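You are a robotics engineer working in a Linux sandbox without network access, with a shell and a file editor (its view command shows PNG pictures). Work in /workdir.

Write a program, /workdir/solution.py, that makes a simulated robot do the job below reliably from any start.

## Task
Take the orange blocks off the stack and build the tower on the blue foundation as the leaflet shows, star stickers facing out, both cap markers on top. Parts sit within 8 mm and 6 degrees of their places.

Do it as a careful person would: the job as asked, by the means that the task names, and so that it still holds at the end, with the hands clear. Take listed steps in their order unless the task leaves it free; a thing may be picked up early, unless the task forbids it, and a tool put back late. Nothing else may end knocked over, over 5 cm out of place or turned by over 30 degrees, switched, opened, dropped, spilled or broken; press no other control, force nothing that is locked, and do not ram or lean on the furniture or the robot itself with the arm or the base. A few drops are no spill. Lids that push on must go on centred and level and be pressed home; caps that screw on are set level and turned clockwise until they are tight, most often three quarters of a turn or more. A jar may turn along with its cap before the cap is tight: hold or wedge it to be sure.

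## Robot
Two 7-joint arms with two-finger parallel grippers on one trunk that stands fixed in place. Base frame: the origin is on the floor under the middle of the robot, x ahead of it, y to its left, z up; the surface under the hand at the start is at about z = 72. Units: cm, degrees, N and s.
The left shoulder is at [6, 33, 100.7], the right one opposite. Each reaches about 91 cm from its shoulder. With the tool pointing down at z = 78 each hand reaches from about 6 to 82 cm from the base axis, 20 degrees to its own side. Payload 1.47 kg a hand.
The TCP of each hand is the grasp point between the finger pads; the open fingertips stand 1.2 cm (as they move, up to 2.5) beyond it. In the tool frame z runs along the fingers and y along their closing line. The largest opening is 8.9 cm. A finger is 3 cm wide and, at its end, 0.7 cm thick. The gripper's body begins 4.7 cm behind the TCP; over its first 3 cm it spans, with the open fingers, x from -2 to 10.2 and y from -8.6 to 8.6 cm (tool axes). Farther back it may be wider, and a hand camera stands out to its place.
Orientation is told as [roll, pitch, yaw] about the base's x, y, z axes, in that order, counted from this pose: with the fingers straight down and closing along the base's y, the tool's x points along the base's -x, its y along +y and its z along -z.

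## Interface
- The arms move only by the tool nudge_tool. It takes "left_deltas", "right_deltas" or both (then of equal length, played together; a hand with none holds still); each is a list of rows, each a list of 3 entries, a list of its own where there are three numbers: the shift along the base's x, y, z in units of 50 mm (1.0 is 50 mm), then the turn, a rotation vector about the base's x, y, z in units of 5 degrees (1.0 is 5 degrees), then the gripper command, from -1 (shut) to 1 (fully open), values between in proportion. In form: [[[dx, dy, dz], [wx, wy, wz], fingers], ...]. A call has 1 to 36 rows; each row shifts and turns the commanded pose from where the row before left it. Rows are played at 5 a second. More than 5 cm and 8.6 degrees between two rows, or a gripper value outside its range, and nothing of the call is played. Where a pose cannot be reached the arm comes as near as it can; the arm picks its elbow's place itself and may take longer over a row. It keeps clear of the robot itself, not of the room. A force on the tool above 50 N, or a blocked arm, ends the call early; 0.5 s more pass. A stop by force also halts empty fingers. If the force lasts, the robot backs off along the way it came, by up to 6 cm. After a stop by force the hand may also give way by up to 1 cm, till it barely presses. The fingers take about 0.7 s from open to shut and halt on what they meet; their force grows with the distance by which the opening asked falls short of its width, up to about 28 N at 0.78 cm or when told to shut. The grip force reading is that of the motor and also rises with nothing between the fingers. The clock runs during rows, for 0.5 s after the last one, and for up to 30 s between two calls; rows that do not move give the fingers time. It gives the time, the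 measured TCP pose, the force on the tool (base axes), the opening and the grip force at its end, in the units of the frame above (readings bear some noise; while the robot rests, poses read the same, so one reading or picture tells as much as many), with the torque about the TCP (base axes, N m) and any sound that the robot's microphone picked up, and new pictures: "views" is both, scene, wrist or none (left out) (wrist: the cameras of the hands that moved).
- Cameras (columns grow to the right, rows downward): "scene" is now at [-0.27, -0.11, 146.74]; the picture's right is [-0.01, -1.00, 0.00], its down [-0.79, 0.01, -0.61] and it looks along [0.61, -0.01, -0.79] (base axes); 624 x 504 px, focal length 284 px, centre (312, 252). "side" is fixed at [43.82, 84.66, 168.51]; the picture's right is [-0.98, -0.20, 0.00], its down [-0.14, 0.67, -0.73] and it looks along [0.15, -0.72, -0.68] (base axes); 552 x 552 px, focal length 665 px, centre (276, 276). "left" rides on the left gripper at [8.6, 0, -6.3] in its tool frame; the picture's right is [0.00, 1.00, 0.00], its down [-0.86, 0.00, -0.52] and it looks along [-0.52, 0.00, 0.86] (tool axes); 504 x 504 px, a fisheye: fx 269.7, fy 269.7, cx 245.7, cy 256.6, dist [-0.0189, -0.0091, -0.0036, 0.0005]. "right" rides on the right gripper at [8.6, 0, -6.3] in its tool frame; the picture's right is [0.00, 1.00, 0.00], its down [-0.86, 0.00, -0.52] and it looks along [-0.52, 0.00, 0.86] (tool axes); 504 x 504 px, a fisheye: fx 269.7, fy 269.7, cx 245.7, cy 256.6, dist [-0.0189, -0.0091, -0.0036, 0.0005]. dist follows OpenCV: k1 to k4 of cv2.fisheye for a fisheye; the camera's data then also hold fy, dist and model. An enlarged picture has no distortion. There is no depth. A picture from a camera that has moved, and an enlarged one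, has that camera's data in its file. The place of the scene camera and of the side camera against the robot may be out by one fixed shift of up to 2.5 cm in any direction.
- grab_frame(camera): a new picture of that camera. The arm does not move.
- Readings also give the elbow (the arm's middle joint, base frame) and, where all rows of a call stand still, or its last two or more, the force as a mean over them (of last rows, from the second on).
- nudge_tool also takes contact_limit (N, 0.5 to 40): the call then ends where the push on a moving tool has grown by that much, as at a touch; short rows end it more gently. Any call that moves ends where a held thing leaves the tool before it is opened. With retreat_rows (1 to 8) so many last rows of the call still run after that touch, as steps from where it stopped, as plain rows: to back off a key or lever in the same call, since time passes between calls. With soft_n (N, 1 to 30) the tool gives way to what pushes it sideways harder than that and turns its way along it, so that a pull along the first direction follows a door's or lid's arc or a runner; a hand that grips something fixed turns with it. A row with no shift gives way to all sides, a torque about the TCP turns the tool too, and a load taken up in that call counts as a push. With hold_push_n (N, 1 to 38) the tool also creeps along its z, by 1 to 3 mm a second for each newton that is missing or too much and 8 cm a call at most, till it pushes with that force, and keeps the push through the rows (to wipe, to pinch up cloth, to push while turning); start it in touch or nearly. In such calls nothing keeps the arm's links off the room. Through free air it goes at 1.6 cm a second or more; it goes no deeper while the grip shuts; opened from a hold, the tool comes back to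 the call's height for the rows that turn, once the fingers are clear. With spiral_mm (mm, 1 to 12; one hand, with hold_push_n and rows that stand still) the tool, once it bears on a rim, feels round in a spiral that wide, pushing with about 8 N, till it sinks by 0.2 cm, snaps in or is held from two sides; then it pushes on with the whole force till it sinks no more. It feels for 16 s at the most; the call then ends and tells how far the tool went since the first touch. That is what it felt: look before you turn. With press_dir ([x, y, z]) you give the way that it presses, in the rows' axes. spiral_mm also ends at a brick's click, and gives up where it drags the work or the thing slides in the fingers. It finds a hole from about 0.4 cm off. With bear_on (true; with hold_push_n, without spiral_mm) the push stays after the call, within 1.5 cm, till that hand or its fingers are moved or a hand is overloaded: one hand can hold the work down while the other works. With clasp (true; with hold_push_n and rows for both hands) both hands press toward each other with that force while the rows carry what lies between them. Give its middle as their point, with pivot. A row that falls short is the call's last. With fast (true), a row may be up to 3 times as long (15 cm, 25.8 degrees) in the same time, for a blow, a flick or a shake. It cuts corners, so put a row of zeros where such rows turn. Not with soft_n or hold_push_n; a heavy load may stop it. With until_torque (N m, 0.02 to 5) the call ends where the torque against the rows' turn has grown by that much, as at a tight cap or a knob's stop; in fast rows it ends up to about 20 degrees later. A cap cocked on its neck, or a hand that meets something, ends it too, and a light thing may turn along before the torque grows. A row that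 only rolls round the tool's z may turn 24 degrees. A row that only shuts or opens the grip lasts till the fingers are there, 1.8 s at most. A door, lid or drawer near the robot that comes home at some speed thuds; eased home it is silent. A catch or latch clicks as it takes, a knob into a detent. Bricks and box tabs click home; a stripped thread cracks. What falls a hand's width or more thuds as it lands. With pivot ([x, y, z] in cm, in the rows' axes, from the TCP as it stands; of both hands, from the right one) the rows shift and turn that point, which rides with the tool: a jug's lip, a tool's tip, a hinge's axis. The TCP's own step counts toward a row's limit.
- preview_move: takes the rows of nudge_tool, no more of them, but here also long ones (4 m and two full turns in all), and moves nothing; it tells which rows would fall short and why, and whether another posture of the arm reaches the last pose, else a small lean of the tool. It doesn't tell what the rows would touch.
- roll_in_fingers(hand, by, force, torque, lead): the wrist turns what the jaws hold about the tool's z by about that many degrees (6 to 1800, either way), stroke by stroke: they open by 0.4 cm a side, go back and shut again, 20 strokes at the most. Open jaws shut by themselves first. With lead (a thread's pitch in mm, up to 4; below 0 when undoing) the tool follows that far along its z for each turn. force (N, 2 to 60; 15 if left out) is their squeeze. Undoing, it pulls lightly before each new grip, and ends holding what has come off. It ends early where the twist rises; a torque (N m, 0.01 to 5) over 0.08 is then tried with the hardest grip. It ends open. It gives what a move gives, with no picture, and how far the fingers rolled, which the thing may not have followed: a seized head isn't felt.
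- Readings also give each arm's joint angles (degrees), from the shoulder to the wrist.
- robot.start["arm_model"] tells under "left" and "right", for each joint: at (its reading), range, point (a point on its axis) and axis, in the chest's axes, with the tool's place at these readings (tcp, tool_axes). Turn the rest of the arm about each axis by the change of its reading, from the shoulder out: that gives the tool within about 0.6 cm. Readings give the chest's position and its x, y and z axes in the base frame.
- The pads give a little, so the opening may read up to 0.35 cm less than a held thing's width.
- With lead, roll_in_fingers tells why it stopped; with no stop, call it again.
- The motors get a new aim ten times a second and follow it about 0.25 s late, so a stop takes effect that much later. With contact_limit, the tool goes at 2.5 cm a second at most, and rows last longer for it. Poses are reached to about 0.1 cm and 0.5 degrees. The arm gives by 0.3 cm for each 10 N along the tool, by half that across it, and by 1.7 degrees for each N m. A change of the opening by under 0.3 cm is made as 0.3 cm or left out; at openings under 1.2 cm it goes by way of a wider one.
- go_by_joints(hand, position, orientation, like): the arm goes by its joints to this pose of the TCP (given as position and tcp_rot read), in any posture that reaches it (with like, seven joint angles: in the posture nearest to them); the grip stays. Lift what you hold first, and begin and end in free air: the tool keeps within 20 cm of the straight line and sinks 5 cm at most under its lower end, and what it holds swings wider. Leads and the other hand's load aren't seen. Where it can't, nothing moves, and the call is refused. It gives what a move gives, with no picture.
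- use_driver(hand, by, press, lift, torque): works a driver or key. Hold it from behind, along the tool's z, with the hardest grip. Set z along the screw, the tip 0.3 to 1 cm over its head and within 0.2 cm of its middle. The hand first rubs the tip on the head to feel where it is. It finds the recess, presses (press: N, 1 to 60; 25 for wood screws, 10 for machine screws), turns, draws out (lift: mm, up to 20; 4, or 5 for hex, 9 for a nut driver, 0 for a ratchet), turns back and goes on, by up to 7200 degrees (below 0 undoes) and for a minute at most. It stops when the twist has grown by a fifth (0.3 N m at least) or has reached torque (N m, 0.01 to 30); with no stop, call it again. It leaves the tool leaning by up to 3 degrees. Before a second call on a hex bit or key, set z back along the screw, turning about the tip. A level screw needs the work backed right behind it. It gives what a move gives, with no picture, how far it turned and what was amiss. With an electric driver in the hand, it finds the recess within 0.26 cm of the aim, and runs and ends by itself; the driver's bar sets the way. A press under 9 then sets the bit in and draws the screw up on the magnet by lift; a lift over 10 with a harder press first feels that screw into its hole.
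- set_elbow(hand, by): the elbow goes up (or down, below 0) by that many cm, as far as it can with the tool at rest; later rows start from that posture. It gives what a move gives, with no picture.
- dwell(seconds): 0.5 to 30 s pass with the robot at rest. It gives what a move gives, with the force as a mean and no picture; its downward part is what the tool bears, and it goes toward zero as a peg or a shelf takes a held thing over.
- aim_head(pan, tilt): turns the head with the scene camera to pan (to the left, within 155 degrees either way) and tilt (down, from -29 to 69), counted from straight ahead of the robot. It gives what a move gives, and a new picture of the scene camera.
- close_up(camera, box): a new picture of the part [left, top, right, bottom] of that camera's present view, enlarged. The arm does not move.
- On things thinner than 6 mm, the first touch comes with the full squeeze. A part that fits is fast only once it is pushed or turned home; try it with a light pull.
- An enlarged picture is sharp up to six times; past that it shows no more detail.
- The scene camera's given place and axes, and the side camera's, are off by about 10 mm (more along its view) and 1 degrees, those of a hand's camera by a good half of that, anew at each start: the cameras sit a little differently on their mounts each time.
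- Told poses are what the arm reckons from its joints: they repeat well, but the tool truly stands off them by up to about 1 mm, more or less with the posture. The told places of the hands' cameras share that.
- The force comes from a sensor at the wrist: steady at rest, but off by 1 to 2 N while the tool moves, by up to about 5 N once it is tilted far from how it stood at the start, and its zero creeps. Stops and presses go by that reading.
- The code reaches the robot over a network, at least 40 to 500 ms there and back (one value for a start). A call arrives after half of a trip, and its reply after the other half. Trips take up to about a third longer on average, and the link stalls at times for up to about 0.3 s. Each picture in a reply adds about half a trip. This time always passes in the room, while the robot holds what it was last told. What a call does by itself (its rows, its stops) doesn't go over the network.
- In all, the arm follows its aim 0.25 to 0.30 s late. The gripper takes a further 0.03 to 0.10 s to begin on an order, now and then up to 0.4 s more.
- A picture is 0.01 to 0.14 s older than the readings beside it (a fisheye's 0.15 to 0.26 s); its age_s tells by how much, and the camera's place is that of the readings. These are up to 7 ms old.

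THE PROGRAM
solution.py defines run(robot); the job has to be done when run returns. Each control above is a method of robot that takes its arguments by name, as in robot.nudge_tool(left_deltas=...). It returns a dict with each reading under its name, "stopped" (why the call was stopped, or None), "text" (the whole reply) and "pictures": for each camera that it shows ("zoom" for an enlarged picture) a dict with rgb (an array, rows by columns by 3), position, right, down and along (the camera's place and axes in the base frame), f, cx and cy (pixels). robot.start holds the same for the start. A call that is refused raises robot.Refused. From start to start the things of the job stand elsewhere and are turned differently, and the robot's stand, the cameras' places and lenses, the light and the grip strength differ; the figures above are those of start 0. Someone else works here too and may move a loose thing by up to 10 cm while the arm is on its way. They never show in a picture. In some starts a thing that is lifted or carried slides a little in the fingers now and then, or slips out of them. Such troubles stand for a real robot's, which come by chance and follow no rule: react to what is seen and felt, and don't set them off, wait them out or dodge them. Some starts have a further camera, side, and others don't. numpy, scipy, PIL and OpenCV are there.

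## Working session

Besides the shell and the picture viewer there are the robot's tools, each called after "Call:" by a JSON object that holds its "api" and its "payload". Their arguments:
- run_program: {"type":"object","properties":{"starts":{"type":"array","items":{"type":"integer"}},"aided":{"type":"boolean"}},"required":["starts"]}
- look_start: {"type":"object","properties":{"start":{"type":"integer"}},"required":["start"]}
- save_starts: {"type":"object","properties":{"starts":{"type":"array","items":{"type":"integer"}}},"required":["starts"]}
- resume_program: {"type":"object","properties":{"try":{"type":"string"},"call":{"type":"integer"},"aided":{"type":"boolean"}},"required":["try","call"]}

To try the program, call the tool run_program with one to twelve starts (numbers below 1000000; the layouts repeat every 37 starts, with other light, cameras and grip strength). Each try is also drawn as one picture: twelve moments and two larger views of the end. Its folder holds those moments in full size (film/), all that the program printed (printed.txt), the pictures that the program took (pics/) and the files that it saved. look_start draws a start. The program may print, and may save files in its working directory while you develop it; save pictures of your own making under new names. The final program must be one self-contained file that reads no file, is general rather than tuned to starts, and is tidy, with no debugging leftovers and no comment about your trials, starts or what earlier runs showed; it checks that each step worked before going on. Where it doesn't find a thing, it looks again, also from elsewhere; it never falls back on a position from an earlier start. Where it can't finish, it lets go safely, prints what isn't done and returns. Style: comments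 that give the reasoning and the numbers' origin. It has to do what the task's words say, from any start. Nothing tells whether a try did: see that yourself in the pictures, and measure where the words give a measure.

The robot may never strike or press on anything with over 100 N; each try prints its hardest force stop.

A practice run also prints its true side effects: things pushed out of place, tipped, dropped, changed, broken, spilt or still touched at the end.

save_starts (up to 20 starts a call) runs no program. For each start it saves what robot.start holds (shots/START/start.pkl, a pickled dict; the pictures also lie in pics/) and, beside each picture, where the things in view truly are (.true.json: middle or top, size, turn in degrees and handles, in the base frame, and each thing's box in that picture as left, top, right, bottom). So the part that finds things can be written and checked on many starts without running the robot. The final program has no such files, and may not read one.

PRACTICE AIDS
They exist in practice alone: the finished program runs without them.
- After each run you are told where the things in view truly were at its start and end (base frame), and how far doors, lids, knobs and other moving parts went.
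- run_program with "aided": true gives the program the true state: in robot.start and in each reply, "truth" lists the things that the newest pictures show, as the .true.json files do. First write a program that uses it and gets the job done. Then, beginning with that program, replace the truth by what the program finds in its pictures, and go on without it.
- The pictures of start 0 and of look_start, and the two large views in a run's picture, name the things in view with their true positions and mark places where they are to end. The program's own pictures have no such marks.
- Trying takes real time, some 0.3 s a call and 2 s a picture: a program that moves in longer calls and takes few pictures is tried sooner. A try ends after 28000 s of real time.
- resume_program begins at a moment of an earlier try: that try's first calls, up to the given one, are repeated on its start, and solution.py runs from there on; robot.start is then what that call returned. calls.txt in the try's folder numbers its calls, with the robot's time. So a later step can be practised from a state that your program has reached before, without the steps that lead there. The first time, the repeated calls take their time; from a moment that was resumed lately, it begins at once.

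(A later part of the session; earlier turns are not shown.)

```bash
cd /workdir && cat src/10_head.py src/20_motion.py
```

```text
"""Builds the leaflet's block tower on the blue foundation.

The blocks are wider than the jaws open, so each is carried by one stud, and each cap by one wall.
Everything is found with the two hand cameras, by fitting the known shapes to the pictures.
Each carry is planned from what was last seen; the part and its place are measured again from near by, it is lowered
by touch, and checked. After each of the leaflet's steps, and after any mishap, the whole table is looked over anew.
Units are cm and degrees; a pose is a 4 x 4 matrix in the base frame.
"""
import collections
import contextlib
import itertools

import cv2
import numpy as np
from scipy import ndimage
from scipy.spatial.transform import Rotation

# Sizes of the kit, as measured on it. A part's frame lies in the middle of its underside, x along its length.
PITCH = 10.3                     # from stud to stud
STUD_HEIGHT = 2.5
STUD_WIDTH = 5.3                 # near its foot, where the pads take it
SOCKET = 6.0                     # the square holes in an underside
CAP_WALL = 0.8
BODY = {'block': (20.3, 10.1, 10.2), 'cap': (8.6, 8.6, 9.4),
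        'foundation': (43.7, 23.0, 3.0), 'stack': (43.7, 33.4, 3.0)}
STUD_GRID = {'block': (2, 1), 'cap': (0, 0), 'foundation': (4, 2), 'stack': (4, 3)}
LEAFLET = (19.3, 42.0, 26.5)     # an easel: depth, width, height; its print faces its -x ...
LEAFLET_LEAN = 30.0              # ... and leans back by this much
PLATE, LAYER = BODY['foundation'][2], BODY['block'][2]
TABLE = 72.0                     # its height, as the task gives it

HANDS = ('left', 'right')
DOWN = np.diag([-1.0, 1.0, -1.0])    # the tool's axes at roll = pitch = yaw = 0


def other_hand(hand):
    return HANDS[hand == HANDS[0]]


class Trouble(Exception):
    """A step did not go as planned; the hand is free again and the step may be tried anew."""


class GiveUp(Exception):
    """The job cannot be finished."""


# ---------------------------------------------------------------- poses

def pose(rotation=np.eye(3), position=(0, 0, 0)):
    T = np.eye(4)
    T[:3, :3], T[:3, 3] = rotation, position
    return T


def turn(vector):
    """The rotation matrix of a rotation vector in degrees."""
    return Rotation.from_rotvec(np.asarray(vector, float), degrees=True).as_matrix()


def turn_vector(matrix):
    return Rotation.from_matrix(matrix).as_rotvec(degrees=True)


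def upright(x, y, z, yaw=0.0):
    return pose(turn([0, 0, yaw]), (x, y, z))


def yaw_of(T):
    return np.degrees(np.arctan2(T[1, 0], T[0, 0]))


def tilt_of(T):
    return np.degrees(np.arccos(np.clip(T[2, 2], -1, 1)))


def inverse(T):
    return np.linalg.inv(T)


def apply(T, points):
    """Points (n x 3) through one pose or a stack of poses."""
    return np.asarray(points) @ np.swapaxes(T[..., :3, :3], -1, -2) + T[..., None, :3, 3]


def shifted(T, offset):
    out = np.array(T, float)
    out[..., :3, 3] += offset
    return out


def raised(T, height):
    return shifted(T, (0, 0, height))


def difference(A, B):
    """The distance and the angle between two poses."""
    return np.linalg.norm(A[:3, 3] - B[:3, 3]), np.linalg.norm(turn_vector(A[:3, :3] @ B[:3, :3].T))


def near(A, B, distance, angle):
    return bool(np.all(np.less(difference(A, B), (distance, angle))))


def between(A, B, share):
    spin = turn_vector(B[:3, :3] @ A[:3, :3].T)
    return pose(turn(share * spin) @ A[:3, :3], A[:3, 3] + share * (B[:3, 3] - A[:3, 3]))


def grid(*axes):
    return np.array(list(itertools.product(*axes)), float).reshape(-1, len(axes))


def wrap(angle, period=360.0):
    return (angle + period / 2) % period - period / 2


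# ---------------------------------------------------------------- the things on the table

class Part:
    """A block, cap, plate or the leaflet. A starred block has its sticker on its -y side."""

    def __init__(self, kind, T, starred=False, plate=None):
        self.kind, self.T, self.starred = kind, T, starred
        self.plate = plate           # the plate that it stands on and would move with
        self.handled = False         # whether it has left the place where it stood at first

    def studs(self):
        """The middles of the studs' feet, in the part's frame."""
        nx, ny = STUD_GRID[self.kind]
        return grid((np.arange(nx) - (nx - 1) / 2) * PITCH, (np.arange(ny) - (ny - 1) / 2) * PITCH,
                    [BODY[self.kind][2]])

    def sockets(self):
        return self.studs() * (1, 1, 0) if self.kind == 'block' else np.zeros((1, 3))

    def astray(self):
        """Whether it neither sits on studs nor stands upright on the table."""
        return self.plate is None and (tilt_of(self.T) > 0.1 or self.T[2, 3] > TABLE + 0.1)

    def boxes(self):
        """The solid as boxes in the part's frame: middles and half sizes, the body first."""
        if self.kind == 'leaflet':
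            depth, width, height = LEAFLET
            tops = height * np.arange(1, 7) / 6      # the easel as a staircase that encloses it
            back = (tops - tops[0]) * np.tan(np.radians(LEAFLET_LEAN))
            half = np.c_[(depth - back) / 2, np.full(6, width / 2), tops / 2]
            return np.c_[back / 2, np.zeros(6), tops / 2], half
        size = np.array(BODY[self.kind])
        studs = self.studs() + (0, 0, STUD_HEIGHT / 2)
        stud = np.array([STUD_WIDTH, STUD_WIDTH, STUD_HEIGHT]) / 2
        return np.vstack([size * (0, 0, 0.5), studs]), np.vstack([size / 2] + [stud] * len(studs))

    def middle(self):
        return apply(self.T, [(0, 0, BODY[self.kind][2] / 2)])[0]

    def skin(self):
        """Points on the body's faces, closer together than a stud is wide, and near the corners of the studs' tops."""
        size = np.array(BODY[self.kind])
        points = grid(*(np.linspace(-0.5, 0.5, int(length / 4.5) + 2) for length in size))
        return np.vstack([(points[abs(points).max(1) == 0.5] + (0, 0, 0.5)) * size,
                          *(self.studs() + corner for corner in grid([-2, 2], [-2, 2], [STUD_HEIGHT]))])

    def pierced_by(self, other):
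        """How deep another part reaches into this one's body, other than into a socket or a cap's mouth."""
        points = apply(inverse(self.T) @ other.T, other.skin())
        middle, half = (box[0] for box in self.boxes())
        hollow = (abs(points[:, None, :2] - self.sockets()[:, :2]).max(2) < SOCKET / 2).any(1)
        hollow &= (points[:, 2] < 2 * STUD_HEIGHT) | (self.kind == 'cap')
        return (half - abs(points - middle)).min(1)[~hollow].max(initial=0)


class Obstacles:
    """Parts as upright prisms that reach down to the table: nothing is ever passed from below."""

    def __init__(self, parts, table, walls):
        self.table, self.walls = table, walls        # the walls' x ahead and y to the right
        rows = []
        for part in parts:
            middles, halves = part.boxes()
            R = part.T[:3, :3]
            level = R[:, np.argmin(abs(R[2, :2]))]            # an axis of the part that lies level
            along = level[:2] / np.linalg.norm(level[:2])
            axes = np.array([[*along, 0], [-along[1], along[0], 0], [0, 0, 1]])
            middles, halves = apply(part.T, middles), halves @ abs(axes @ R).T
            rows += [(*m[:2], *along, *h[:2], m[2] + h[2]) for m, h in zip(middles, halves)]
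        self.prisms = np.array(rows, np.float32).reshape(-1, 7)
        self.top = self.prisms[:, 6].max(initial=table)

    def lift_needed(self, points, radii):
        """How far each set of balls (... x n x 3) must rise to be clear; below 0 where it is clear."""
        points, radii = points.astype(np.float32), np.asarray(radii, np.float32)
        need = self.table + radii - points[..., 2]
        for x, y, cos, sin, half_x, half_y, top in self.prisms:
            dx, dy = points[..., 0] - x, points[..., 1] - y
            out_x = np.maximum(abs(dx * cos + dy * sin) - half_x, 0)
            out_y = np.maximum(abs(dy * cos - dx * sin) - half_y, 0)
            inside = radii ** 2 - out_x ** 2 - out_y ** 2
            need = np.maximum(need, np.where(inside >= 0, top + np.sqrt(abs(inside)) - points[..., 2], -99))
        walled = (points[..., 0] + radii > self.walls[0]) | (points[..., 1] - radii < self.walls[1])
        return np.where(walled, 99, need).max(-1)

    def leave_room(self, part, T):
        """Whether an upright part could stand at a pose with nothing but studs in its way."""
        underside = part.skin()[part.skin()[:, 2] == 0]
        return self.lift_needed(apply(T, underside - 0.8 * np.sign(underside) + (0, 0, STUD_HEIGHT + 0.5)), 0.05) < 0


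class World:
    """What is known of the things on the table."""

    def __init__(self):
        self.parts = []
        self.foundation = self.stack = None
        self.walls = (88, -68)       # x ahead and y to the right: at the least, the robot's own elbow room
        self.surveyed = {}           # each plate's pose, as first measured since it last moved

    def obstacles(self, skip=None):
        if not self.parts:           # nothing is known yet, but nothing of the kit is higher than the leaflet
            return Obstacles([], TABLE + LEAFLET[2] + 1, (88, -90))
        return Obstacles([part for part in self.parts if part is not skip], TABLE, self.walls)

    def note_walls(self):
        """The walls lie beyond everything that has been seen on the table."""
        corners = np.vstack([apply(part.T, middle + half * grid(*[(-1, 1)] * 3))
                             for part in self.parts for middle, half in zip(*part.boxes())])
        self.walls = (max(corners[:, 0].max() + 2.5, self.walls[0]), min(corners[:, 1].min() - 2.5, self.walls[1]))

    def bases(self):
        """The plates, and the blocks and caps that sit on no plate."""
        return [part for part in self.parts if part.plate is None and part.kind != 'leaflet']

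    def group(self, base):
        """A thing, and all that stands on it."""
        return [base] + [part for part in self.parts if part.plate is base]

    def move(self, base, T):
        change = T @ inverse(base.T)
        for part in self.group(base):
            part.T = change @ part.T

    def unmoved(self, plate):
        """Whether a plate is where it was, to within thrice what two measurements of it may differ."""
        return plate in self.surveyed and near(plate.T, self.surveyed[plate], 0.9, 2.5)

    def covered(self, part):
        """Whether something lies on a part that stands upright."""
        return not part.astray() and not self.obstacles(part).leave_room(part, raised(part.T, BODY[part.kind][2]))

    def clash(self, part, sink=0.0):
        """How deep a part lies in the table or in any other part, once it has sunk by so much."""
        probe = Part(part.kind, raised(part.T, -sink))
        others = [other for other in self.parts if other is not part and other.kind != 'leaflet']
        return max([TABLE - apply(probe.T, probe.skin())[:, 2].min()] +
                   [a.pierced_by(b) for other in others for a, b in ((probe, other), (other, probe))])

    def unlikely(self, part):
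        """By how many cm a part lies in something or floats over it, beyond what a fit may be off."""
        return max(self.clash(part) - 0.8, 0) + max(1.2 - self.clash(part, 2.0), 0)

    def seats(self, part):
        """All poses in which free studs would take a part, each as a plate and the pose in its frame."""
        for plate in (self.stack, self.foundation):
            tops = {}                # the highest stud over each stud of the plate
            for other in self.group(plate):
                if other is not part:
                    relative, blocked = inverse(plate.T) @ other.T, other.kind == 'cap'
                    for x, y, z in apply(relative, other.sockets() if blocked else other.studs()):
                        key = (round(2 * x / PITCH), round(2 * y / PITCH))
                        height = np.inf if blocked else PLATE + LAYER * round((z - PLATE) / LAYER)
                        tops[key] = max(tops.get(key, 0), height)
            for a, b in itertools.combinations(tops, 2) if part.kind == 'block' else zip(tops, tops):
                if tops[a] == tops[b] < np.inf and abs(a[0] - b[0]) + abs(a[1] - b[1]) <= 2:
                    for yaw in (0, 90, 180, 270) if a == b else (90, 270) if a[0] == b[0] else (0, 180):
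                        yield plate, upright((a[0] + b[0]) * PITCH / 4, (a[1] + b[1]) * PITCH / 4, tops[a], yaw)

    def seat_of(self, part):
        """The plate on whose studs a part sits, if any. One that rides on a stud is 2.5 cm high or 7 degrees off."""
        for plate in (self.stack, self.foundation):
            gaps = apply(part.T, part.sockets())[:, None, :2] - apply(plate.T, plate.studs())[:, :2]
            if tilt_of(part.T) < 4 and abs(wrap(part.T[2, 3] - TABLE - PLATE, LAYER)) < 1 and \
                    np.linalg.norm(gaps, axis=2).min(1).max() < 1.2:
                return plate
        return None

    def centre(self, part):
        """Puts a part that sits on studs in the middle of its play, from where a fit finds it best."""
        seat = inverse(part.plate.T) @ part.T
        x, y = seat[:2, 3] - wrap(seat[:2, 3], PITCH / 2)
        part.T = part.plate.T @ upright(x, y, seat[2, 3], yaw_of(seat) - wrap(yaw_of(seat), 90))

    def settle(self, part):
        """Levels a part that sits on studs or stands on the table. A fallen cap's x is made to lie level."""
        (x, y, z), part.plate = part.T[:3, 3], self.seat_of(part)
        if part.plate:
            part.T = upright(x, y, z - wrap(z - TABLE - PLATE, LAYER), yaw_of(part.T))
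        elif tilt_of(part.T) < 4 and z < TABLE + 1:
            part.T = upright(x, y, TABLE, yaw_of(part.T))
        elif part.kind == 'cap' and abs(part.T[2, 0]) > abs(part.T[2, 1]):
            part.T = part.T @ upright(0, 0, 0, 90)

# ---------------------------------------------------------------- reach and free paths

def fingertip(gap):
    """How far the fingertips stand beyond the TCP: 1.2 cm when open, 2.5 cm when shut, on an arc."""
    return np.interp(gap, [0, 3, 5.3, 7.1, 8.9], [2.5, 2.4, 2.1, 1.75, 1.2])


def body_points(gap):
    """Points on the hull of the hand in the tool frame, taken from pictures of it; the fingers are left out."""
    return np.vstack([grid([-1, 1], [-gap / 2 - 4.1, gap / 2 + 4.1], [-5.6]),       # knuckles
                      grid([-2.1, 2.1], [-4.8, 0, 4.8], [-4.7]),                    # body
                      grid([-2.9, 2.9], [-4.8, 0, 4.8], [-10]),
                      grid([-3.6, 3.6], [-4.5, 0, 4.5], [-14, -18, -22, -27]),      # flange and last link
                      grid([-5.3], [-2.2, 2.2], [-7.8, -11.4]),                     # the box on its back
                      grid([7.5, 10.2], [-1.4, 1.4], [-6.2, -9.5])])                # camera


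def finger_points(gap):
    return grid([-1.5, 1.5], [-gap / 2 - 1.1, 0, gap / 2 + 1.1], [fingertip(gap), -2])


def hand_points(gap):
    return np.vstack([body_points(gap), finger_points(gap)])


def to_coordinates(T):
    """A tool pose as x, y, z, yaw and the two parts of its lean; a carried part stays level as yaw runs."""
    M = T[:3, :3] @ DOWN
    quaternion = Rotation.from_matrix(M).as_quat()
    yaw = wrap(2 * np.degrees(np.arctan2(quaternion[2], quaternion[3])))
    return np.r_[T[:3, 3], yaw, turn_vector(turn([0, 0, -yaw]) @ M)[:2]]


def to_poses(coordinates):
    c = np.atleast_2d(coordinates)
    zero = np.zeros(len(c))
    T = np.tile(np.eye(4), (len(c), 1, 1))
    T[:, :3, :3] = turn(np.c_[zero, zero, c[:, 3]]) @ turn(np.c_[c[:, 4:], zero]) @ DOWN
    T[:, :3, 3] = c[:, :3]
    return T


# Weights that make cm and degrees comparable: a row may take 5 cm or 8.6 degrees.
EFFORT = np.array([1, 1, 1, 0.5, 0.5, 0.5])


def measured(path):
    """The length of a path of coordinates, and a function that gives its points at any distances along it."""
    run = np.r_[0, np.cumsum(np.linalg.norm(np.diff(path, axis=0) * EFFORT, axis=1) + 1e-6)]
    return run[-1], lambda distance: np.stack([np.interp(distance, run, column) for column in path.T], 1)


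def along(path):
    """Poses about 2.5 cm apart along a path of coordinates."""
    length, at = measured(path)
    return to_poses(at(np.linspace(0, length, int(length / 2.5) + 2)))


class Reach:
    """What one arm can reach, from the link lengths in robot.start['arm_model']."""
    SPARE = 0.6          # cm kept from the full stretch
    NEAREST = 22.0       # cm from shoulder to wrist, below which the arm folds onto itself
    TRUNK = 36.0         # nearer than this x, a carried block could swing against the robot's trunk
    ACROSS = 25.0        # a wrist that goes farther past the robot's middle meets the other arm where it is parked
    ROLL_GAP = 18.0      # the last joint stops 5 degrees short of camera-to-shoulder; the rest is for the elbow's swing

    def __init__(self, start, hand):
        self.joints = Joints(start, hand)
        self.shoulder, elbow, wrist = self.joints.points[[1, 3, 5]]
        tool_z, tcp = self.joints.tool[:3, 2], self.joints.tool[:3, 3]
        self.upper, self.fore = np.linalg.norm(elbow - self.shoulder), np.linalg.norm(wrist - elbow)
        self.behind = (tcp - wrist) @ tool_z                 # the wrist lies this far behind the TCP ...
        self.aside = np.linalg.norm(tcp - wrist - self.behind * tool_z)    # ... and this far off its axis

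    def wrist(self, T):
        """The wrist's place nearest the shoulder, and its bearing round the tool's z from the camera."""
        on_axis = T[..., :3, 3] - self.behind * T[..., :3, 2]
        x, y = (np.sum((self.shoulder - on_axis) * T[..., :3, k], -1) for k in (0, 1))
        roll = np.arctan2(y, x)
        side = np.cos(roll)[..., None] * T[..., :3, 0] + np.sin(roll)[..., None] * T[..., :3, 1]
        return on_axis + self.aside * side, np.degrees(roll)

    def spare(self, T):
        """The stretch left at each pose, in cm; below 0 where it is out of reach."""
        wrist, roll = self.wrist(T)
        distance = np.linalg.norm(wrist - self.shoulder, axis=-1)
        spare = self.upper + self.fore - self.SPARE - distance
        across = -wrist[..., 1] * np.sign(self.shoulder[1])
        return np.where((distance > self.NEAREST) & (abs(roll) > self.ROLL_GAP) & (across < self.ACROSS), spare, -99)

    def balls(self, T, points, margin):
        """Balls round the given tool points and along the forearm, with the elbow up."""
        wrist = self.wrist(T)[0]
        line = wrist - self.shoulder
        distance = np.linalg.norm(line, axis=-1, keepdims=True)
        line = line / distance
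        up = np.array([0, 0, 1.0]) - line * line[..., 2:]
        up /= np.linalg.norm(up, axis=-1, keepdims=True)
        along = (self.upper ** 2 - self.fore ** 2 + distance ** 2) / (2 * distance)
        elbow = self.shoulder + along * line + np.sqrt(np.maximum(self.upper ** 2 - along ** 2, 0)) * up
        # The elbow swings as it likes, so only half of its height over the line is counted on.
        elbow = (elbow + self.shoulder + along * line) / 2
        forearm = np.stack([wrist + share * (elbow - wrist) for share in (0, 0.2, 0.4, 0.6, 0.8)], -2)
        radii = np.r_[np.zeros(len(points)), np.full(5, 6.0)] + margin
        return np.concatenate([apply(T, points), forearm], -2), radii

    def clear(self, T, points, obstacles, margin):
        return obstacles.lift_needed(*self.balls(T, points, margin)) <= 0

    def perch(self, T, obstacles):
        """A pose over T, or nearer the shoulder, that is high enough to be left or reached by the joints.

        Such a move may sink by 5 cm, and the fingertips stand 2.5 cm lower still.
        """
        T = raised(T, max(obstacles.top + 9 - T[2, 3], 0))
        outward = np.r_[T[:2, 3] - self.shoulder[:2], 0]
        radius = np.linalg.norm(outward)
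        poses = shifted([T] * 20, np.outer(np.linspace(min(radius, 62), 30, 20) / radius - 1, outward))
        return poses[np.argmax(self.spare(poses) > 2)]

    def routes(self, start, goal, points, obstacles, margin, headroom):
        """Free paths between two poses as rows of coordinates, the plainest first.

        After the straight line come ways that are straight or bent over the ground, and as low as they can be:
        the height follows what has to be passed, plus as much of the headroom as the arm can reach.
        """
        a, b = to_coordinates(start), to_coordinates(goal)
        short = wrap(b[3] - a[3])
        line = np.array([a, np.r_[b[:3], a[3] + short, b[4:]]])
        if (self.spare(along(line)) >= -0.2).all() and self.clear(along(line), points, obstacles, margin + 1).all():
            yield line
        inward = self.shoulder[:2] - (a[:2] + b[:2]) / 2
        inward /= np.linalg.norm(inward)
        timings = ((0, 1), (0.25, 0.75), (0, 0.5), (0.5, 1))          # when along the way the hand turns
        spins = (short, short - 360 * np.sign(short))                 # the last joint may have to go the long way round
        for bend, spin, (begin, end) in itertools.product((0, 8, 16, 26, -10), spins, timings):
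            step = np.r_[b[:2] - a[:2], 0, spin, b[4:] - a[4:]]
            s = np.linspace(0, 1, int((np.linalg.norm(step * EFFORT) + 2 * abs(bend)) / 1.5) + 3)
            path = a + np.outer(s, step)
            path[:, 3:] = a[3:] + np.outer(np.clip((s - begin) / (end - begin), 0, 1), step[3:])
            path[:, :2] += np.outer(np.sin(np.pi * s) * bend, inward)
            path[:, 0] = np.maximum(path[:, 0], min(a[0], b[0], self.TRUNK))
            path[:, 2] = min(a[2], b[2])
            path = self._with_heights(path, a[2], b[2], points, obstacles, margin, headroom)
            if path is not None:
                yield path

    def route(self, angles, start, goal, points, obstacles, margin, headroom):
        """The first free path that the arm can follow with ease from this posture, else the best one, or None."""
        best, most = None, -0.1
        for path in itertools.islice(self.routes(start, goal, points, obstacles, margin, headroom), 12):
            room = self.joints.room(angles[None], along(path), obstacles)[0]
            if room > most:
                best, most = path, room
            if most > 0.5:
                break
        return best

    def _with_heights(self, path, first, last, points, obstacles, margin, headroom):
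        """A way over the ground, given the heights that keep it clear and in reach; None if there are none."""
        T = to_poses(path)
        if (abs(self.wrist(T)[1]) < self.ROLL_GAP).any():
            return None
        need = path[:, 2] + obstacles.lift_needed(*self.balls(T, points, margin))
        need = ndimage.maximum_filter1d(need, 3)          # covers what lies between two samples
        need[[0, -1]] = np.maximum(need[[0, -1]], (first - headroom, last - headroom))
        # Rise once and sink once, with no dips between.
        hull = np.minimum(np.maximum.accumulate(need), np.maximum.accumulate(need[::-1])[::-1])
        lowest = np.maximum(hull, min(first, last))
        # Ramps in place of the steps, and the headroom, are added at each point as far as the arm reaches there.
        distance = abs(np.subtract.outer(*[np.arange(len(path))] * 2))
        wanted = np.maximum((hull + headroom - 3.0 * distance).max(1), lowest)
        heights = np.minimum(lowest + np.arange(0, 12, 0.4)[:, None], wanted)
        trials = shifted([T] * len(heights), (heights - path[:, 2])[..., None] * (0, 0, 1))
        height = np.where(self.spare(trials) > 0.3, heights, lowest).max(0)
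        out = np.vstack([path[:1], path, path[-1:]])
        out[:, 2] = np.r_[first, max(height[0], first), height[1:-1], max(height[-1], last), last]
        T = to_poses(out[1:-1])
        fine = (self.spare(T) >= -0.2).all() and self.clear(T, points, obstacles, margin - 0.3).all()
        return out if fine else None


def timed(path, speed):
    """The path cut into calls of at most 34 rows, which speed up and slow down gently and ease round corners."""
    length, at = measured(path)
    gain = 1.0           # cm per row per row: 0.25 m/s^2, far too little to swing a block in the fingers
    for calls in itertools.count(1):
        pieces = []
        for begin, end in itertools.pairwise(np.linspace(0, length, calls + 1)):
            s = np.linspace(begin, end, int((end - begin) / 0.25) + 3)
            kink = np.linalg.norm((at(s - 1.5) + at(s + 1.5) - 2 * at(s)) * EFFORT, axis=1)
            limit = np.minimum(speed, 2.0 / (kink + 1e-6))
            limit[[0, -1]] = min(speed, 0.3)
            v = np.sqrt((limit ** 2 + 2 * gain * abs(s[:, None] - s)).min(1))
            clock = np.r_[0, np.cumsum(2 * np.diff(s) / (v[1:] + v[:-1]))]
            pieces.append(at(np.interp(np.linspace(0, clock[-1], int(clock[-1]) + 2), clock, s)))
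        if max(map(len, pieces)) <= 35:
            return [to_poses(piece) for piece in pieces]
```

```bash
cd /workdir && cat src/22_joints.py src/25_arm.py; cat t39.py; cat dev/sabotage.py
```

```text
class Joints:
    """An arm's joints, from robot.start['arm_model'], to foresee what posture a path will leave it in.

    The arm follows rows with the least joint motion, so its posture depends on the whole way it has come.
    """

    def __init__(self, start, hand):
        model = start['arm_model'][hand]
        chest = pose(np.array(start['chest axes']).T, start['chest position'])
        self.rest, self.range = np.array(model['at']), np.array(model['range'])
        self.points = apply(chest, model['point'])
        self.axes = np.array(model['axis']) @ chest[:3, :3].T
        self.axes /= np.linalg.norm(self.axes, axis=1, keepdims=True)
        self.tool = chest @ pose(Rotation.from_matrix(np.array(model['tool_axes']).T).as_matrix(), model['tcp'])
        self.twists = np.zeros((7, 4, 4))
        self.twists[:, :3, :3] = np.cross(np.eye(3), self.axes[:, None])
        self.twists[:, :3, 3] = np.cross(self.points, self.axes)

    def forward(self, angles):
        """The tool's pose, and each joint's point and axis, for one set of angles or a stack of them."""
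        change = np.radians(angles - self.rest)[..., None, None]
        links = np.eye(4) + np.sin(change) * self.twists + (1 - np.cos(change)) * (self.twists @ self.twists)
        for k in range(1, 7):
            links[..., k, :, :] = links[..., k - 1, :, :] @ links[..., k, :, :]
        points = (links[..., :3, :3] @ self.points[..., None])[..., 0] + links[..., :3, 3]
        return links[..., 6, :, :] @ self.tool, points, (links[..., :3, :3] @ self.axes[..., None])[..., 0]

    def toward(self, angles, goals, free=np.ones(7)):
        """One step of least joint motion (in metres and radians, as the arm weighs them) for a stack of postures."""
        T, points, axes = self.forward(angles)
        miss = np.c_[(goals[..., :3, 3] - T[:, :3, 3]) / 100,
                     np.radians(turn_vector(goals[..., :3, :3] @ T[:, :3, :3].swapaxes(1, 2)))]
        effect = np.concatenate([np.cross(axes, T[:, None, :3, 3] - points) / 100, axes], -1) * free[:, None]
        damped = effect.swapaxes(1, 2) @ effect + 1e-5 * np.eye(6)
        step = np.degrees(effect @ np.linalg.solve(damped, miss[..., None]))[..., 0]
        return angles + step / np.maximum(abs(step).max(1, keepdims=True) / 20, 1)

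    def postures(self, T, swings):
        """Postures that reach a pose with the elbow up, swung aside by each of these angles of the third joint."""
        x, y = (T[:3, 3] - 20 * T[:3, 2] - self.points[0])[:2]           # about where the wrist is
        heading, mirror = np.degrees(np.arctan2(y, x)), np.sign(self.axes[0, 2])
        roll = wrap(heading - to_coordinates(T)[3] + 180)
        angles = np.array([(mirror * heading, 10, swing, 100, 0, 70, mirror * roll) for swing in swings])
        for _ in range(20):
            angles = self.toward(angles, T, np.array([1, 1, 0, 1, 1, 1, 1.0]))
        return wrap(angles)

    def balls(self, angles):
        """Balls round the elbow, forearm and wrist. The housings stand out 10 cm along their joints' axes."""
        _, points, axes = self.forward(angles)
        elbow, wrist = points[..., 3, :], points[..., 5, :]
        tube = wrist + np.sum((elbow - wrist) * axes[..., 4, :], -1, keepdims=True) * axes[..., 4, :]
        balls = [wrist + share * (end - wrist) for end in (elbow, tube) for share in (0.2, 0.4, 0.6, 0.8)]
        housings = ((elbow, 3), (0.75 * elbow + 0.25 * wrist, 3), (wrist, 5), (0.8 * wrist + 0.2 * tube, 5))
        balls += [point + side * axes[..., joint, :] for side in (-4, 4) for point, joint in housings]
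        return np.stack(balls, -2), np.full(len(balls), 6.0)

    def clear_between(self, first, last, obstacles):
        """Whether the hand and the links pass clear of things as all joints turn evenly between two postures."""
        angles = np.linspace(first, last, 25)[3:]          # wherever the arm is now, it may leave
        hand = apply(self.forward(angles)[0], hand_points(OPEN))
        return max(obstacles.lift_needed(hand, 1.5).max(), obstacles.lift_needed(*self.balls(angles)).max()) < 0

    def room(self, starts, poses, obstacles):
        """How freely the arm gets along closely spaced poses from each posture: 1 is ample, below 0 it fails."""
        angles = [starts]
        for T in poses:
            angles.append(self.toward(self.toward(angles[-1], T), T))
        angles = np.array(angles[1:])
        ends = np.minimum(angles - self.range[:, 0], self.range[:, 1] - angles).min((0, 2))
        miss = np.linalg.norm(self.forward(angles)[0][..., :3, 3] - poses[:, None, :3, 3], axis=-1).max(0)
        whirl = abs(np.diff(angles[..., ::2], axis=0)).max((0, 2))     # large near a singular posture
        clearance = -obstacles.lift_needed(*self.balls(angles)).max(0)
        return np.min([(ends - 3) / 15, (0.8 - miss) / 0.5, (20 - whirl) / 10, clearance / 4, np.ones(len(ends))], 0)

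    def posture(self, poses, obstacles):
        """The best posture from which to go along these poses, and its room."""
        swings = np.arange(-60, 61, 15)
        starts = self.postures(poses[0], swings)
        room = self.room(starts, poses, obstacles)
        best = np.argmax(room - abs(swings) / 300)
        return starts[best], room[best]


# ---------------------------------------------------------------- moving an arm

OPEN = 8.9                       # the largest opening of the jaws
BRISK, STEADY, SLOW = 4.0, 3.0, 0.8      # cm per row: empty, carrying, and close to things
# Pushes (N) that count as a touch. The force reads up to 2 N off while the tool moves, so the lightest is twice that.
# A part is seated with a little more, to slide it down its studs, and an empty hand may just brush a stud or a rim.
LIGHT, SEATING, BUMP = 4, 5, 7


class Arm:
    """One arm, with its latest readings."""

    def __init__(self, robot, hand):
        self.robot, self.hand, self.reach = robot, hand, Reach(robot.start, hand)
        self.load = self.held = None     # the part in the fingers, and its pose in the tool frame ...
        self.swung = False               # ... which is only a guess if the part may have swung between the pads
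        self.note(robot.start)
        self.aim = self.T            # the commanded pose, from which the next rows count
        self.opening = OPEN          # the commanded opening

    def note(self, reply):
        tilt = Rotation.from_euler('xyz', reply[f'{self.hand}_tcp_rot'], degrees=True).as_matrix()
        self.T = pose(tilt @ DOWN, reply[f'{self.hand}_position'])
        self.gap = reply[f'{self.hand}_finger_gap']
        self.angles = np.array(reply[f'{self.hand}_joint angles'], float)
        if self.load:
            self.load.T = self.T @ self.held

    def settle(self, aim):
        """The tool scatters round its aim by 0.1 cm and 0.5 degrees; only a clear miss is taken over in full."""
        distance, angle = difference(aim, self.T)
        self.aim = between(aim, self.T, 1.0 if distance > 0.5 or angle > 2 else 0.25)

    def play(self, poses, **options):
        """One call through the given poses. Returns why it was stopped, or None."""
        poses = [self.aim, *poses]
        fingers = float(np.clip(2 * self.opening / OPEN - 1, -1, 1))
        rows = [[((B[:3, 3] - A[:3, 3]) / 5).tolist(), (turn_vector(B[:3, :3] @ A[:3, :3].T) / 5).tolist(), fingers]
                for A, B in itertools.pairwise(poses)]
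        try:
            reply = self.robot.nudge_tool(**{f'{self.hand}_deltas': rows}, **options)
        except self.robot.Refused as why:
            raise Trouble(f'the {self.hand} arm refused a move: {why}') from why
        self.note(reply)
        aim = poses[-1]
        if reply['stopped']:         # the command then stays where the tool got to on its way
            passed = [between(A, B, share) for A, B in itertools.pairwise(poses) for share in np.linspace(0, 1, 9)]
            aim = min(passed, key=lambda P: np.dot(difference(P, self.T), (1, 0.3)))
        self.settle(aim)
        if self.load and (self.gap < CAP_WALL / 2 or 'left the tool' in (reply['stopped'] or '')):
            kind, self.load = self.load.kind, None
            raise Trouble(f'a {kind} slipped out of the {self.hand} hand')
        return reply['stopped']

    def through(self, poses):
        """One call through free air."""
        stopped = self.play(poses)
        if stopped:
            raise Trouble(f'the {self.hand} arm was stopped: {stopped}')
        distance, angle = difference(self.T, poses[-1])
        if distance > 1.5 or angle > 4:
            raise Trouble(f'the {self.hand} arm fell short by {distance:.1f} cm and {angle:.0f} degrees')

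    def follow(self, path, speed):
        for piece in timed(path, speed):
            self.through(piece[1:])

    def swing(self, angles):
        """Goes by the joints to a posture. Returns whether it got there."""
        goal = self.reach.joints.forward(angles)[0]
        try:
            reply = self.robot.go_by_joints(
                hand=self.hand, position=goal[:3, 3].tolist(), like=angles.tolist(),
                orientation=Rotation.from_matrix(goal[:3, :3] @ DOWN).as_euler('xyz', degrees=True).tolist())
        except self.robot.Refused:
            return False
        self.note(reply)
        self.settle(goal)
        return not reply['stopped']

    def legs(self, goals, step):
        """Poses along straight legs from the commanded pose through the goals."""
        poses = []
        for A, B in itertools.pairwise([self.aim, *goals]):
            count = int(max(np.multiply(difference(A, B), (1, 0.5))) / step) + 1
            poses += [between(A, B, k / count) for k in range(1, count + 1)]
        return poses if len(poses) <= 36 else self.legs(goals, 1.2 * step)

    def feel(self, goals, force):
        """Goes through nearby poses and stops at a touch of that force. Returns why it stopped, or None."""
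        return self.play(self.legs(goals, 0.45), contact_limit=force)     # guarded rows go 0.5 cm at most

    def glide(self, goals, speed=SLOW):
        """Goes through nearby poses in free air."""
        self.through(self.legs(goals, speed))

    def jaws(self, opening):
        self.opening = opening
        self.play([self.aim] * 2)    # the first row lasts till the fingers are there, the second lets them settle

    def set_down(self):
        """Lowers the load, if there is one, till it bears on whatever is below, and opens the jaws a little."""
        if self.load:
            with contextlib.suppress(Trouble):
                self.feel([raised(self.aim, TABLE - self.aim[2, 3])], SEATING)
            self.load = None
            self.jaws(min(self.gap + 2.5, OPEN))
"""why is there no plan for a stray: t39.py RUN:look"""
from vt import *
import collections
for a in sys.argv[1:]:
    d,n=a.split(':'); N=len(glob.glob(f'runs/{d}/look*.pkl')); n=int(n) if n else N
    E,w,views=replay(d,(n,)); st=pickle.load(open(f"shots/{int(d.split('start')[1])%37}/start.pkl",'rb')); P=Planner(w,{h:Reach(st,h) for h in HANDS}); P.recount()
    p=[p for p in w.parts if p.kind in GRIPS and p.astray()][-1]; w.settle(p); o=w.obstacles(p); G=FALLEN_GRIPS[p.kind][:,0]
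    print(a,p.kind,p.middle(),'top faces',p.T[:3,2],'x',p.T[:3,0],'table spots',len(P.flat_spots(p)),len(P.flat_spots(p,90)))
    for h in HANDS:
        R=P.reach[h]; tools=p.T@G['T']; off=stand_off(p.T,G); over=raised(tools,SWING)
        t=[tools[:,2,2]<-.3,R.spare(tools)>=0,R.spare(off)>=0,R.spare(over)>=0,R.clear(tools,body_points(7.4),o,.8),R.clear(tools,finger_points(7.4),o,.1),R.clear(off,hand_points(7.4),o,.1)]
        ok=np.isfinite(P.strain(h,p,G,p.T,o)); print('  ',h,np.cumprod(t,0).sum(1),[(int(g['lean']),round(g['width'],1)) for g in G[ok]])
    t0=time.time(); c=P.tidy(p,next(s for s in P.slots if not s.part)); print('  ->',c and (c.hand,c.grip['lean'],c.grip['width'],c.spot.seated()[:3,3],tilt_of(c.spot.seated())),f'{time.time()-t0:.0f}s')

# ---- sabotage: lets go of some loads early on their way
_bring=Job.bring
class _S: rng=None; done=set()
def _bring2(s,arm,carry,spot):
    if _S.rng is None: _S.rng=np.random.default_rng(int(abs(s.world.foundation.T[0,3])*1000))
    kind=carry.part.kind
    if spot.slot and carry.part not in _S.done:
        _S.done.add(carry.part)
        if _S.rng.uniform()<0.4:
            hover,hull,obstacles=s.planner.errand(carry,arm.held,spot)
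            path=arm.reach.route(arm.angles,arm.aim,hover,hull,obstacles,1.6,1.5)
            if path is not None:
                length,at=measured(path); d=min(_S.rng.uniform(3,22),.6*length)
                arm.follow(at(np.linspace(0,d,40)),STEADY)
                print(f'SABOTAGE {kind} at',carry.part.T[:3,3].round(1),f'after {d:.0f}'); arm.load=None; arm.jaws(carry.hold['opening'])
                raise Trouble('sabotage')
    return _bring(s,arm,carry,spot)
Job.bring=_bring2
```

```bash
cd /workdir && cat src/36_eyes.py
```

```text
# ---------------------------------------------------------------- keeping track of the things

# How far off a pose may be before a fit, in cm and degrees along and about the thing's axes.
FLAT = (1, 1, 0, 0, 0, 2)                        # a thing that stands on the table ...
STILL = (0.15, 0.15, 0, 0, 0, 0.4)               # ... and has not moved since it was last measured
LOOSE = (0.6, 0.6, 0.6, 4, 4, 4)                 # a part that lies anyhow
PLAY = (0.15, 0.15, 0, 0, 0, 0.5)                # a part on studs
GRIPPED = (0.2, 0.05, 0.1, 0.3, 0.3, 0.3)        # a part between the pads, in the tool's axes ...
SWUNG = (0.6, 0.1, 0.6, 1, 5, 1)                 # ... once it has swung about their closing line ...
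SLID = (0, 0, 0.8, 0, 0, 0)                      # ... and as it slides down under its weight
MOUNT = (0.7, 0.7, 0.7, 0.5, 0.5, 0.5)           # a camera on its mount, as the task gives it
WIDE, NARROW = (2.0, 1.2, 0.7, 0.5), (1.5, 0.9, 0.55, 0.4)     # how far edges are looked for, round by round
SEARCHED = ((20, -90), (105, 90))                # x and y of all that the arms could reach, and some more


def full_stack():
    """The stack as it comes: six blocks, the starred ones at its side, and four more on top."""
    plate = Part('stack', np.eye(4))
    return [plate] + [Part('block', upright(x * PITCH, y * PITCH, PLATE + layer * LAYER), y < 0, plate)
                      for layer in (0, 1) for x in (-1, 1) for y in (-1, 0, 1)[layer:]]


class Eyes:
    """Keeps the world in step with what the hand cameras show."""

    def __init__(self, robot, world, arms):
        self.robot, self.world, self.arms = robot, world, arms
        self.cameras, self.calibrated = {}, False
        self.random = np.random.default_rng(0)

    def look(self, arm):
        picture = self.robot.grab_frame(camera=arm.hand)['pictures'][arm.hand]
        if arm.hand not in self.cameras:
            self.cameras[arm.hand] = Camera(picture)
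        return View(picture, self.cameras[arm.hand], arm, self.arms[other_hand(arm.hand)])

    def loads(self):
        return {arm.load: arm for arm in self.arms.values()}

    def anywhere(self, count, turns=180):
        """Random upright poses all over the table."""
        poses = np.tile(np.eye(4), (count, 1, 1))
        poses[:, :3, :3] = turn(np.outer(self.random.uniform(-turns, turns, count), (0, 0, 1)))
        poses[:, :2, 3], poses[:, 2, 3] = self.random.uniform(*SEARCHED, (count, 2)), TABLE
        return poses

    def locate(self, views, group, seeds, miss=1.0):
        """The upright pose near the seeds that suits a group's colours best, and the share of it that shows there."""
        evidence = Evidence(views, [part for part in self.world.parts if part not in group], miss=miss)
        spacing = 3 if group[0].kind == 'cap' else 5.2
        T = evolve(evidence.merit(group, spacing), seeds, np.zeros(3), (3, 3, 0, 0, 0, 12), self.random)
        gain, filled = evidence.weigh(surface(group, spacing), T[None])
        return T, gain[0] / (filled[0] + 300)

    def fit(self, views, bases, reaches, spread, extra=()):
        """Fits the edges of some things and of all that stands on them. Returns the edges found."""
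        parts, freedoms = [], [*extra] + [Freedom([view], [view.slack] * 6) for view in views]
        for base in bases:
            group, arm = self.world.group(base), self.loads().get(base)
            parts += group
            if arm:
                freedoms += [Freedom(group, SWUNG if arm.swung else GRIPPED, arm.T), Freedom(group, SLID, np.eye(4))]
            else:
                freedoms += [Freedom(group, LOOSE if base.astray() else spread, base.T)]
                freedoms += [Freedom([part], PLAY) for part in group[1:] if not self.world.covered(part)]
        return adjust(list(itertools.product(views, parts)), self.world.parts, freedoms, reaches)

    def doubts(self, views, parts):
        """For each part, the pixels where the views show another colour than its own, and all its pixels."""
        evidence = Evidence(views, self.world.parts, hit=0.0, blur=1, rim=5)       # colours mix where they meet
        gain, filled = np.hstack([evidence.weigh(surface([part], 1.5), part.T[None]) for part in parts])
        return -gain, filled + 100

    def unseen(self, views, found, parts):
        """The parts whose edges or colours are not where they should be. Highlights upset a single view more."""
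        return [part for part, against, filled in zip(parts, *self.doubts(views, parts))
                for share, hoped in [agreement(found, [part])]
                if (share < 0.3 and hoped > 15) or against > filled * (0.1 if len(views) > 2 else 0.25)]

    def rate(self, views, found, base):
        """How well a fit of a thing explains the views.

        An edge that is found counts for it and one that is missed against it, also on the other parts, which
        the thing may hide. A hundred pixels of colour weigh as much as 1 cm of edge.
        """
        world, group = self.world, self.world.group(base)
        others = [part for part in world.parts if part not in group]
        rest = [(view, part, measure(view, part, world.parts, NARROW[-1]))
                for view in views for part in others if part.kind != 'leaflet']
        share, hoped = agreement(found + rest, world.parts)
        colour = Evidence(views, others).weigh(surface(group, 1.5), base.T[None])[0][0]
        unlikely = 0 if base in self.loads() else world.unlikely(base)
        return (share - 0.4) * hoped + colour / 100 - 10 * len(views) * unlikely

    def choose(self, views, base, poses, rate=None):
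        """Fits a thing from each of these poses and keeps the best fit. The first pose, where it was, is favoured."""
        things, rate = self.world.parts + views, rate or self.rate
        before, trials = [thing.T for thing in things], []
        for T in poses:
            self.world.move(base, T)
            found = self.fit(views, [base], NARROW, FLAT if trials else STILL)
            after = [thing.T for thing in things]
            for view, old in zip(views, before[-len(views):]):
                view.T = old
            if not trials or not near(base.T, poses[0], 1.0, 3):
                merit = rate(views, found, base) if len(poses) > 1 else 0
                trials.append((merit + 2 * len(views) * (not trials), found, after))
            for thing, old in zip(things, before):
                thing.T = old
        _, found, after = max(trials, key=lambda trial: trial[0])
        for thing, new in zip(things, after):
            thing.T = new
        return found

    def follow(self, views, base):
        """Fits a thing where it was, or where someone has pushed it to, which is at most 10 cm away."""
        seeds = scattered([base.T] * 1500, np.zeros(3), (6, 6, 0, 0, 0, 15), self.random)
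        T = self.locate(views, self.world.group(base), seeds)[0]
        if base.kind == 'cap':       # a quarter turn leaves it the same
            T = upright(*T[:3, 3], yaw_of(base.T) + wrap(yaw_of(T) - yaw_of(base.T), 90))
        # Farther off, what seems to be this block or cap is rather another one; each plate has a colour of its own.
        elsewhere = (base.kind not in GRIPS or near(base.T, T, 13, 360)) and not near(base.T, T, 1, 4)
        return self.choose(views, base, [base.T, T] if elsewhere else [base.T])

    def shows(self, views, found, base):
        """Whether a plate and what stands on it show where they are held to be. Much of them may be hidden."""
        group = self.world.group(base)
        against, filled = self.doubts(views, group)
        return agreement(found, group)[0] > 0.3 and against.sum() < 0.15 * filled.sum()

    def confirm(self, views, part):
        """Measures a part's or a plate's pose from near by. Returns whether it shows."""
        base = part.plate or part
        seats = {other: inverse(base.T) @ other.T for other in self.world.group(base)[1:] if other is not part}
        found = self.follow(views, base)
        shows = base.kind in GRIPS or self.shows(views, found, base)
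        shows = shows and not (part.kind in GRIPS and self.unseen(views, found, [part]))
        for other, seat in seats.items():            # the others are seen too poorly from here to be corrected
            other.T = base.T @ seat
        return shows

    def check_grip(self, views, arm):
        """Measures how the load sits in the fingers, where it may have slid or swung. Returns whether it shows."""
        part, tips = arm.load, arm.T @ upright(0, 0, fingertip(arm.gap))
        swings = [tips @ pose(turn([0, angle, 0])) @ inverse(tips) @ part.T for angle in (12, -12, 24, -24, 36, -36)]
        found = self.choose(views, part, [part.T] + (swings if arm.swung else [raised(part.T, -1.5)]))
        shows = not self.unseen(views, found, [part])
        arm.held = inverse(arm.T) @ part.T if shows else arm.held
        return shows

    def discover(self, views):
        """Finds the kit, and by it how the cameras sit on their mounts. Returns the things that do not show."""
        world, missing = self.world, []
        world.parts = []
        for group in [full_stack()] + [[Part(kind, np.eye(4))] for kind in ('foundation', 'cap', 'cap')]:
            T, share = self.locate(views, group, self.anywhere(4000 if group[0].kind == 'cap' else 1500))
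            world.parts += group
            world.move(group[0], T)
            missing += group[:1] if share < 0.25 else []
        bases = world.bases()
        world.stack, world.foundation = bases[:2]
        if missing:
            return missing
        if world.foundation.T[1, 0] > 0:             # its x is to run to the robot's right, as in the leaflet
            world.move(world.foundation, world.foundation.T @ upright(0, 0, 0, 180))
        mounts = {camera: Freedom([view for view in views if view.camera is camera], MOUNT)
                  for camera in self.cameras.values()}
        self.fit(views, bases, WIDE, FLAT, mounts.values())
        for camera, freedom in mounts.items():
            camera.mount = freedom.motion()
        self.calibrated = True
        # The leaflet faces the robot. Its print is small and blurred, so a miss on it counts for little.
        leaflet = Part('leaflet', np.eye(4))
        leaflet.T = self.locate(views, [leaflet], self.anywhere(30000, 40), 0.2)[0]
        world.parts.append(leaflet)
        return self.review(views)

    def turn_right(self, views, part):
        """Of the ways in which a part could fill the same place, keeps that whose studs and holes show best."""
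        def rate(views, found, part):
            return len(views) * (200 * agreement(found, [part])[0] - 10 * self.world.unlikely(part))

        turns = list(turn(np.outer((0, 90, 180, 270), (1, 0, 0))))
        if part.kind == 'cap':
            turns += [turn([0, 90, 0]), turn([0, -90, 0])]
        elif part.starred:
            turns += [R @ turn([0, 0, 180]) for R in turns]
        centre = part.boxes()[0][0]
        return self.choose(views, part, [part.T @ pose(R, centre - R @ centre) for R in turns], rate)

    def find(self, views, part):
        """Searches for a block or cap that may lie anyhow, ever farther from where it was. Returns whether it shows."""
        world, centre = self.world, part.boxes()[0][0]
        merit = Evidence(views, [other for other in world.parts if other is not part]).merit([part], 2.3)
        seats = np.array([plate.T @ T for plate, T in world.seats(part)])
        last, guesses = part.T, list(seats[np.argsort(-merit(seats))[:4]])
        for spread in (8, 15, 25, 45):
            seeds = scattered([last] * 4000, centre, (spread, spread, 0, 90, 90, 90), self.random)
            heights = self.random.uniform(TABLE + 4, max(last[2, 3], TABLE) + 15, 4000)
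            seeds[:, 2, 3] += heights - apply(seeds, [centre])[:, 0, 2]
            guesses.append(evolve(merit, seeds, centre, (3, 3, 3, 20, 20, 20), self.random))
            found, guesses = self.choose(views, part, [part.T] + guesses), []
            if not world.seat_of(part):
                found = self.turn_right(views, part)
            if agreement(found, [part])[0] > 0.65 and not self.unseen(views, found, [part]):
                return True
        return not self.unseen(views, found, [part]) and world.unlikely(part) < 0.7

    def recover(self, views, lost):
        """Puts parts back into the world where the views show them. Returns those that do not show."""
        world, missing = self.world, []
        world.parts = [part for part in world.parts if part not in lost]
        for part in sorted(lost, key=lambda part: (part.kind, not part.starred)):
            last = part.T
            part.plate, part.T = None, raised(last, 0.2)
            world.parts.append(part)
            if self.find(views, part):
                world.settle(part)
            else:
                part.T = last
                missing.append(world.parts.pop())
        return missing

    def review(self, views, doubtful=()):
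        """Checks every thing against views of the whole table. Returns those that do not show anywhere."""
        world = self.world
        lost = [part for part in doubtful if part.kind in GRIPS]
        world.parts = [part for part in world.parts if part not in lost]
        for part in filter(lambda part: part.plate, world.parts):
            world.centre(part)
        for base in world.bases():
            self.follow(views, base)
        # A dropped part is looked for first, as it may hide others; what it has knocked over comes after.
        missing = self.recover(views, lost)
        found = self.fit(views, world.bases(), NARROW[2:], STILL)
        for plate in (world.stack, world.foundation):
            if not self.shows(views, found, plate):
                missing.append(plate)
            elif world.unmoved(plate):               # the blocks hide most of it, so it is measured no better now
                plate.T = world.surveyed[plate]
            else:
                world.surveyed[plate] = plate.T
        return missing + self.recover(views, self.unseen(
            views, found, [part for part in world.parts if part.kind in GRIPS and not world.covered(part)]))
```

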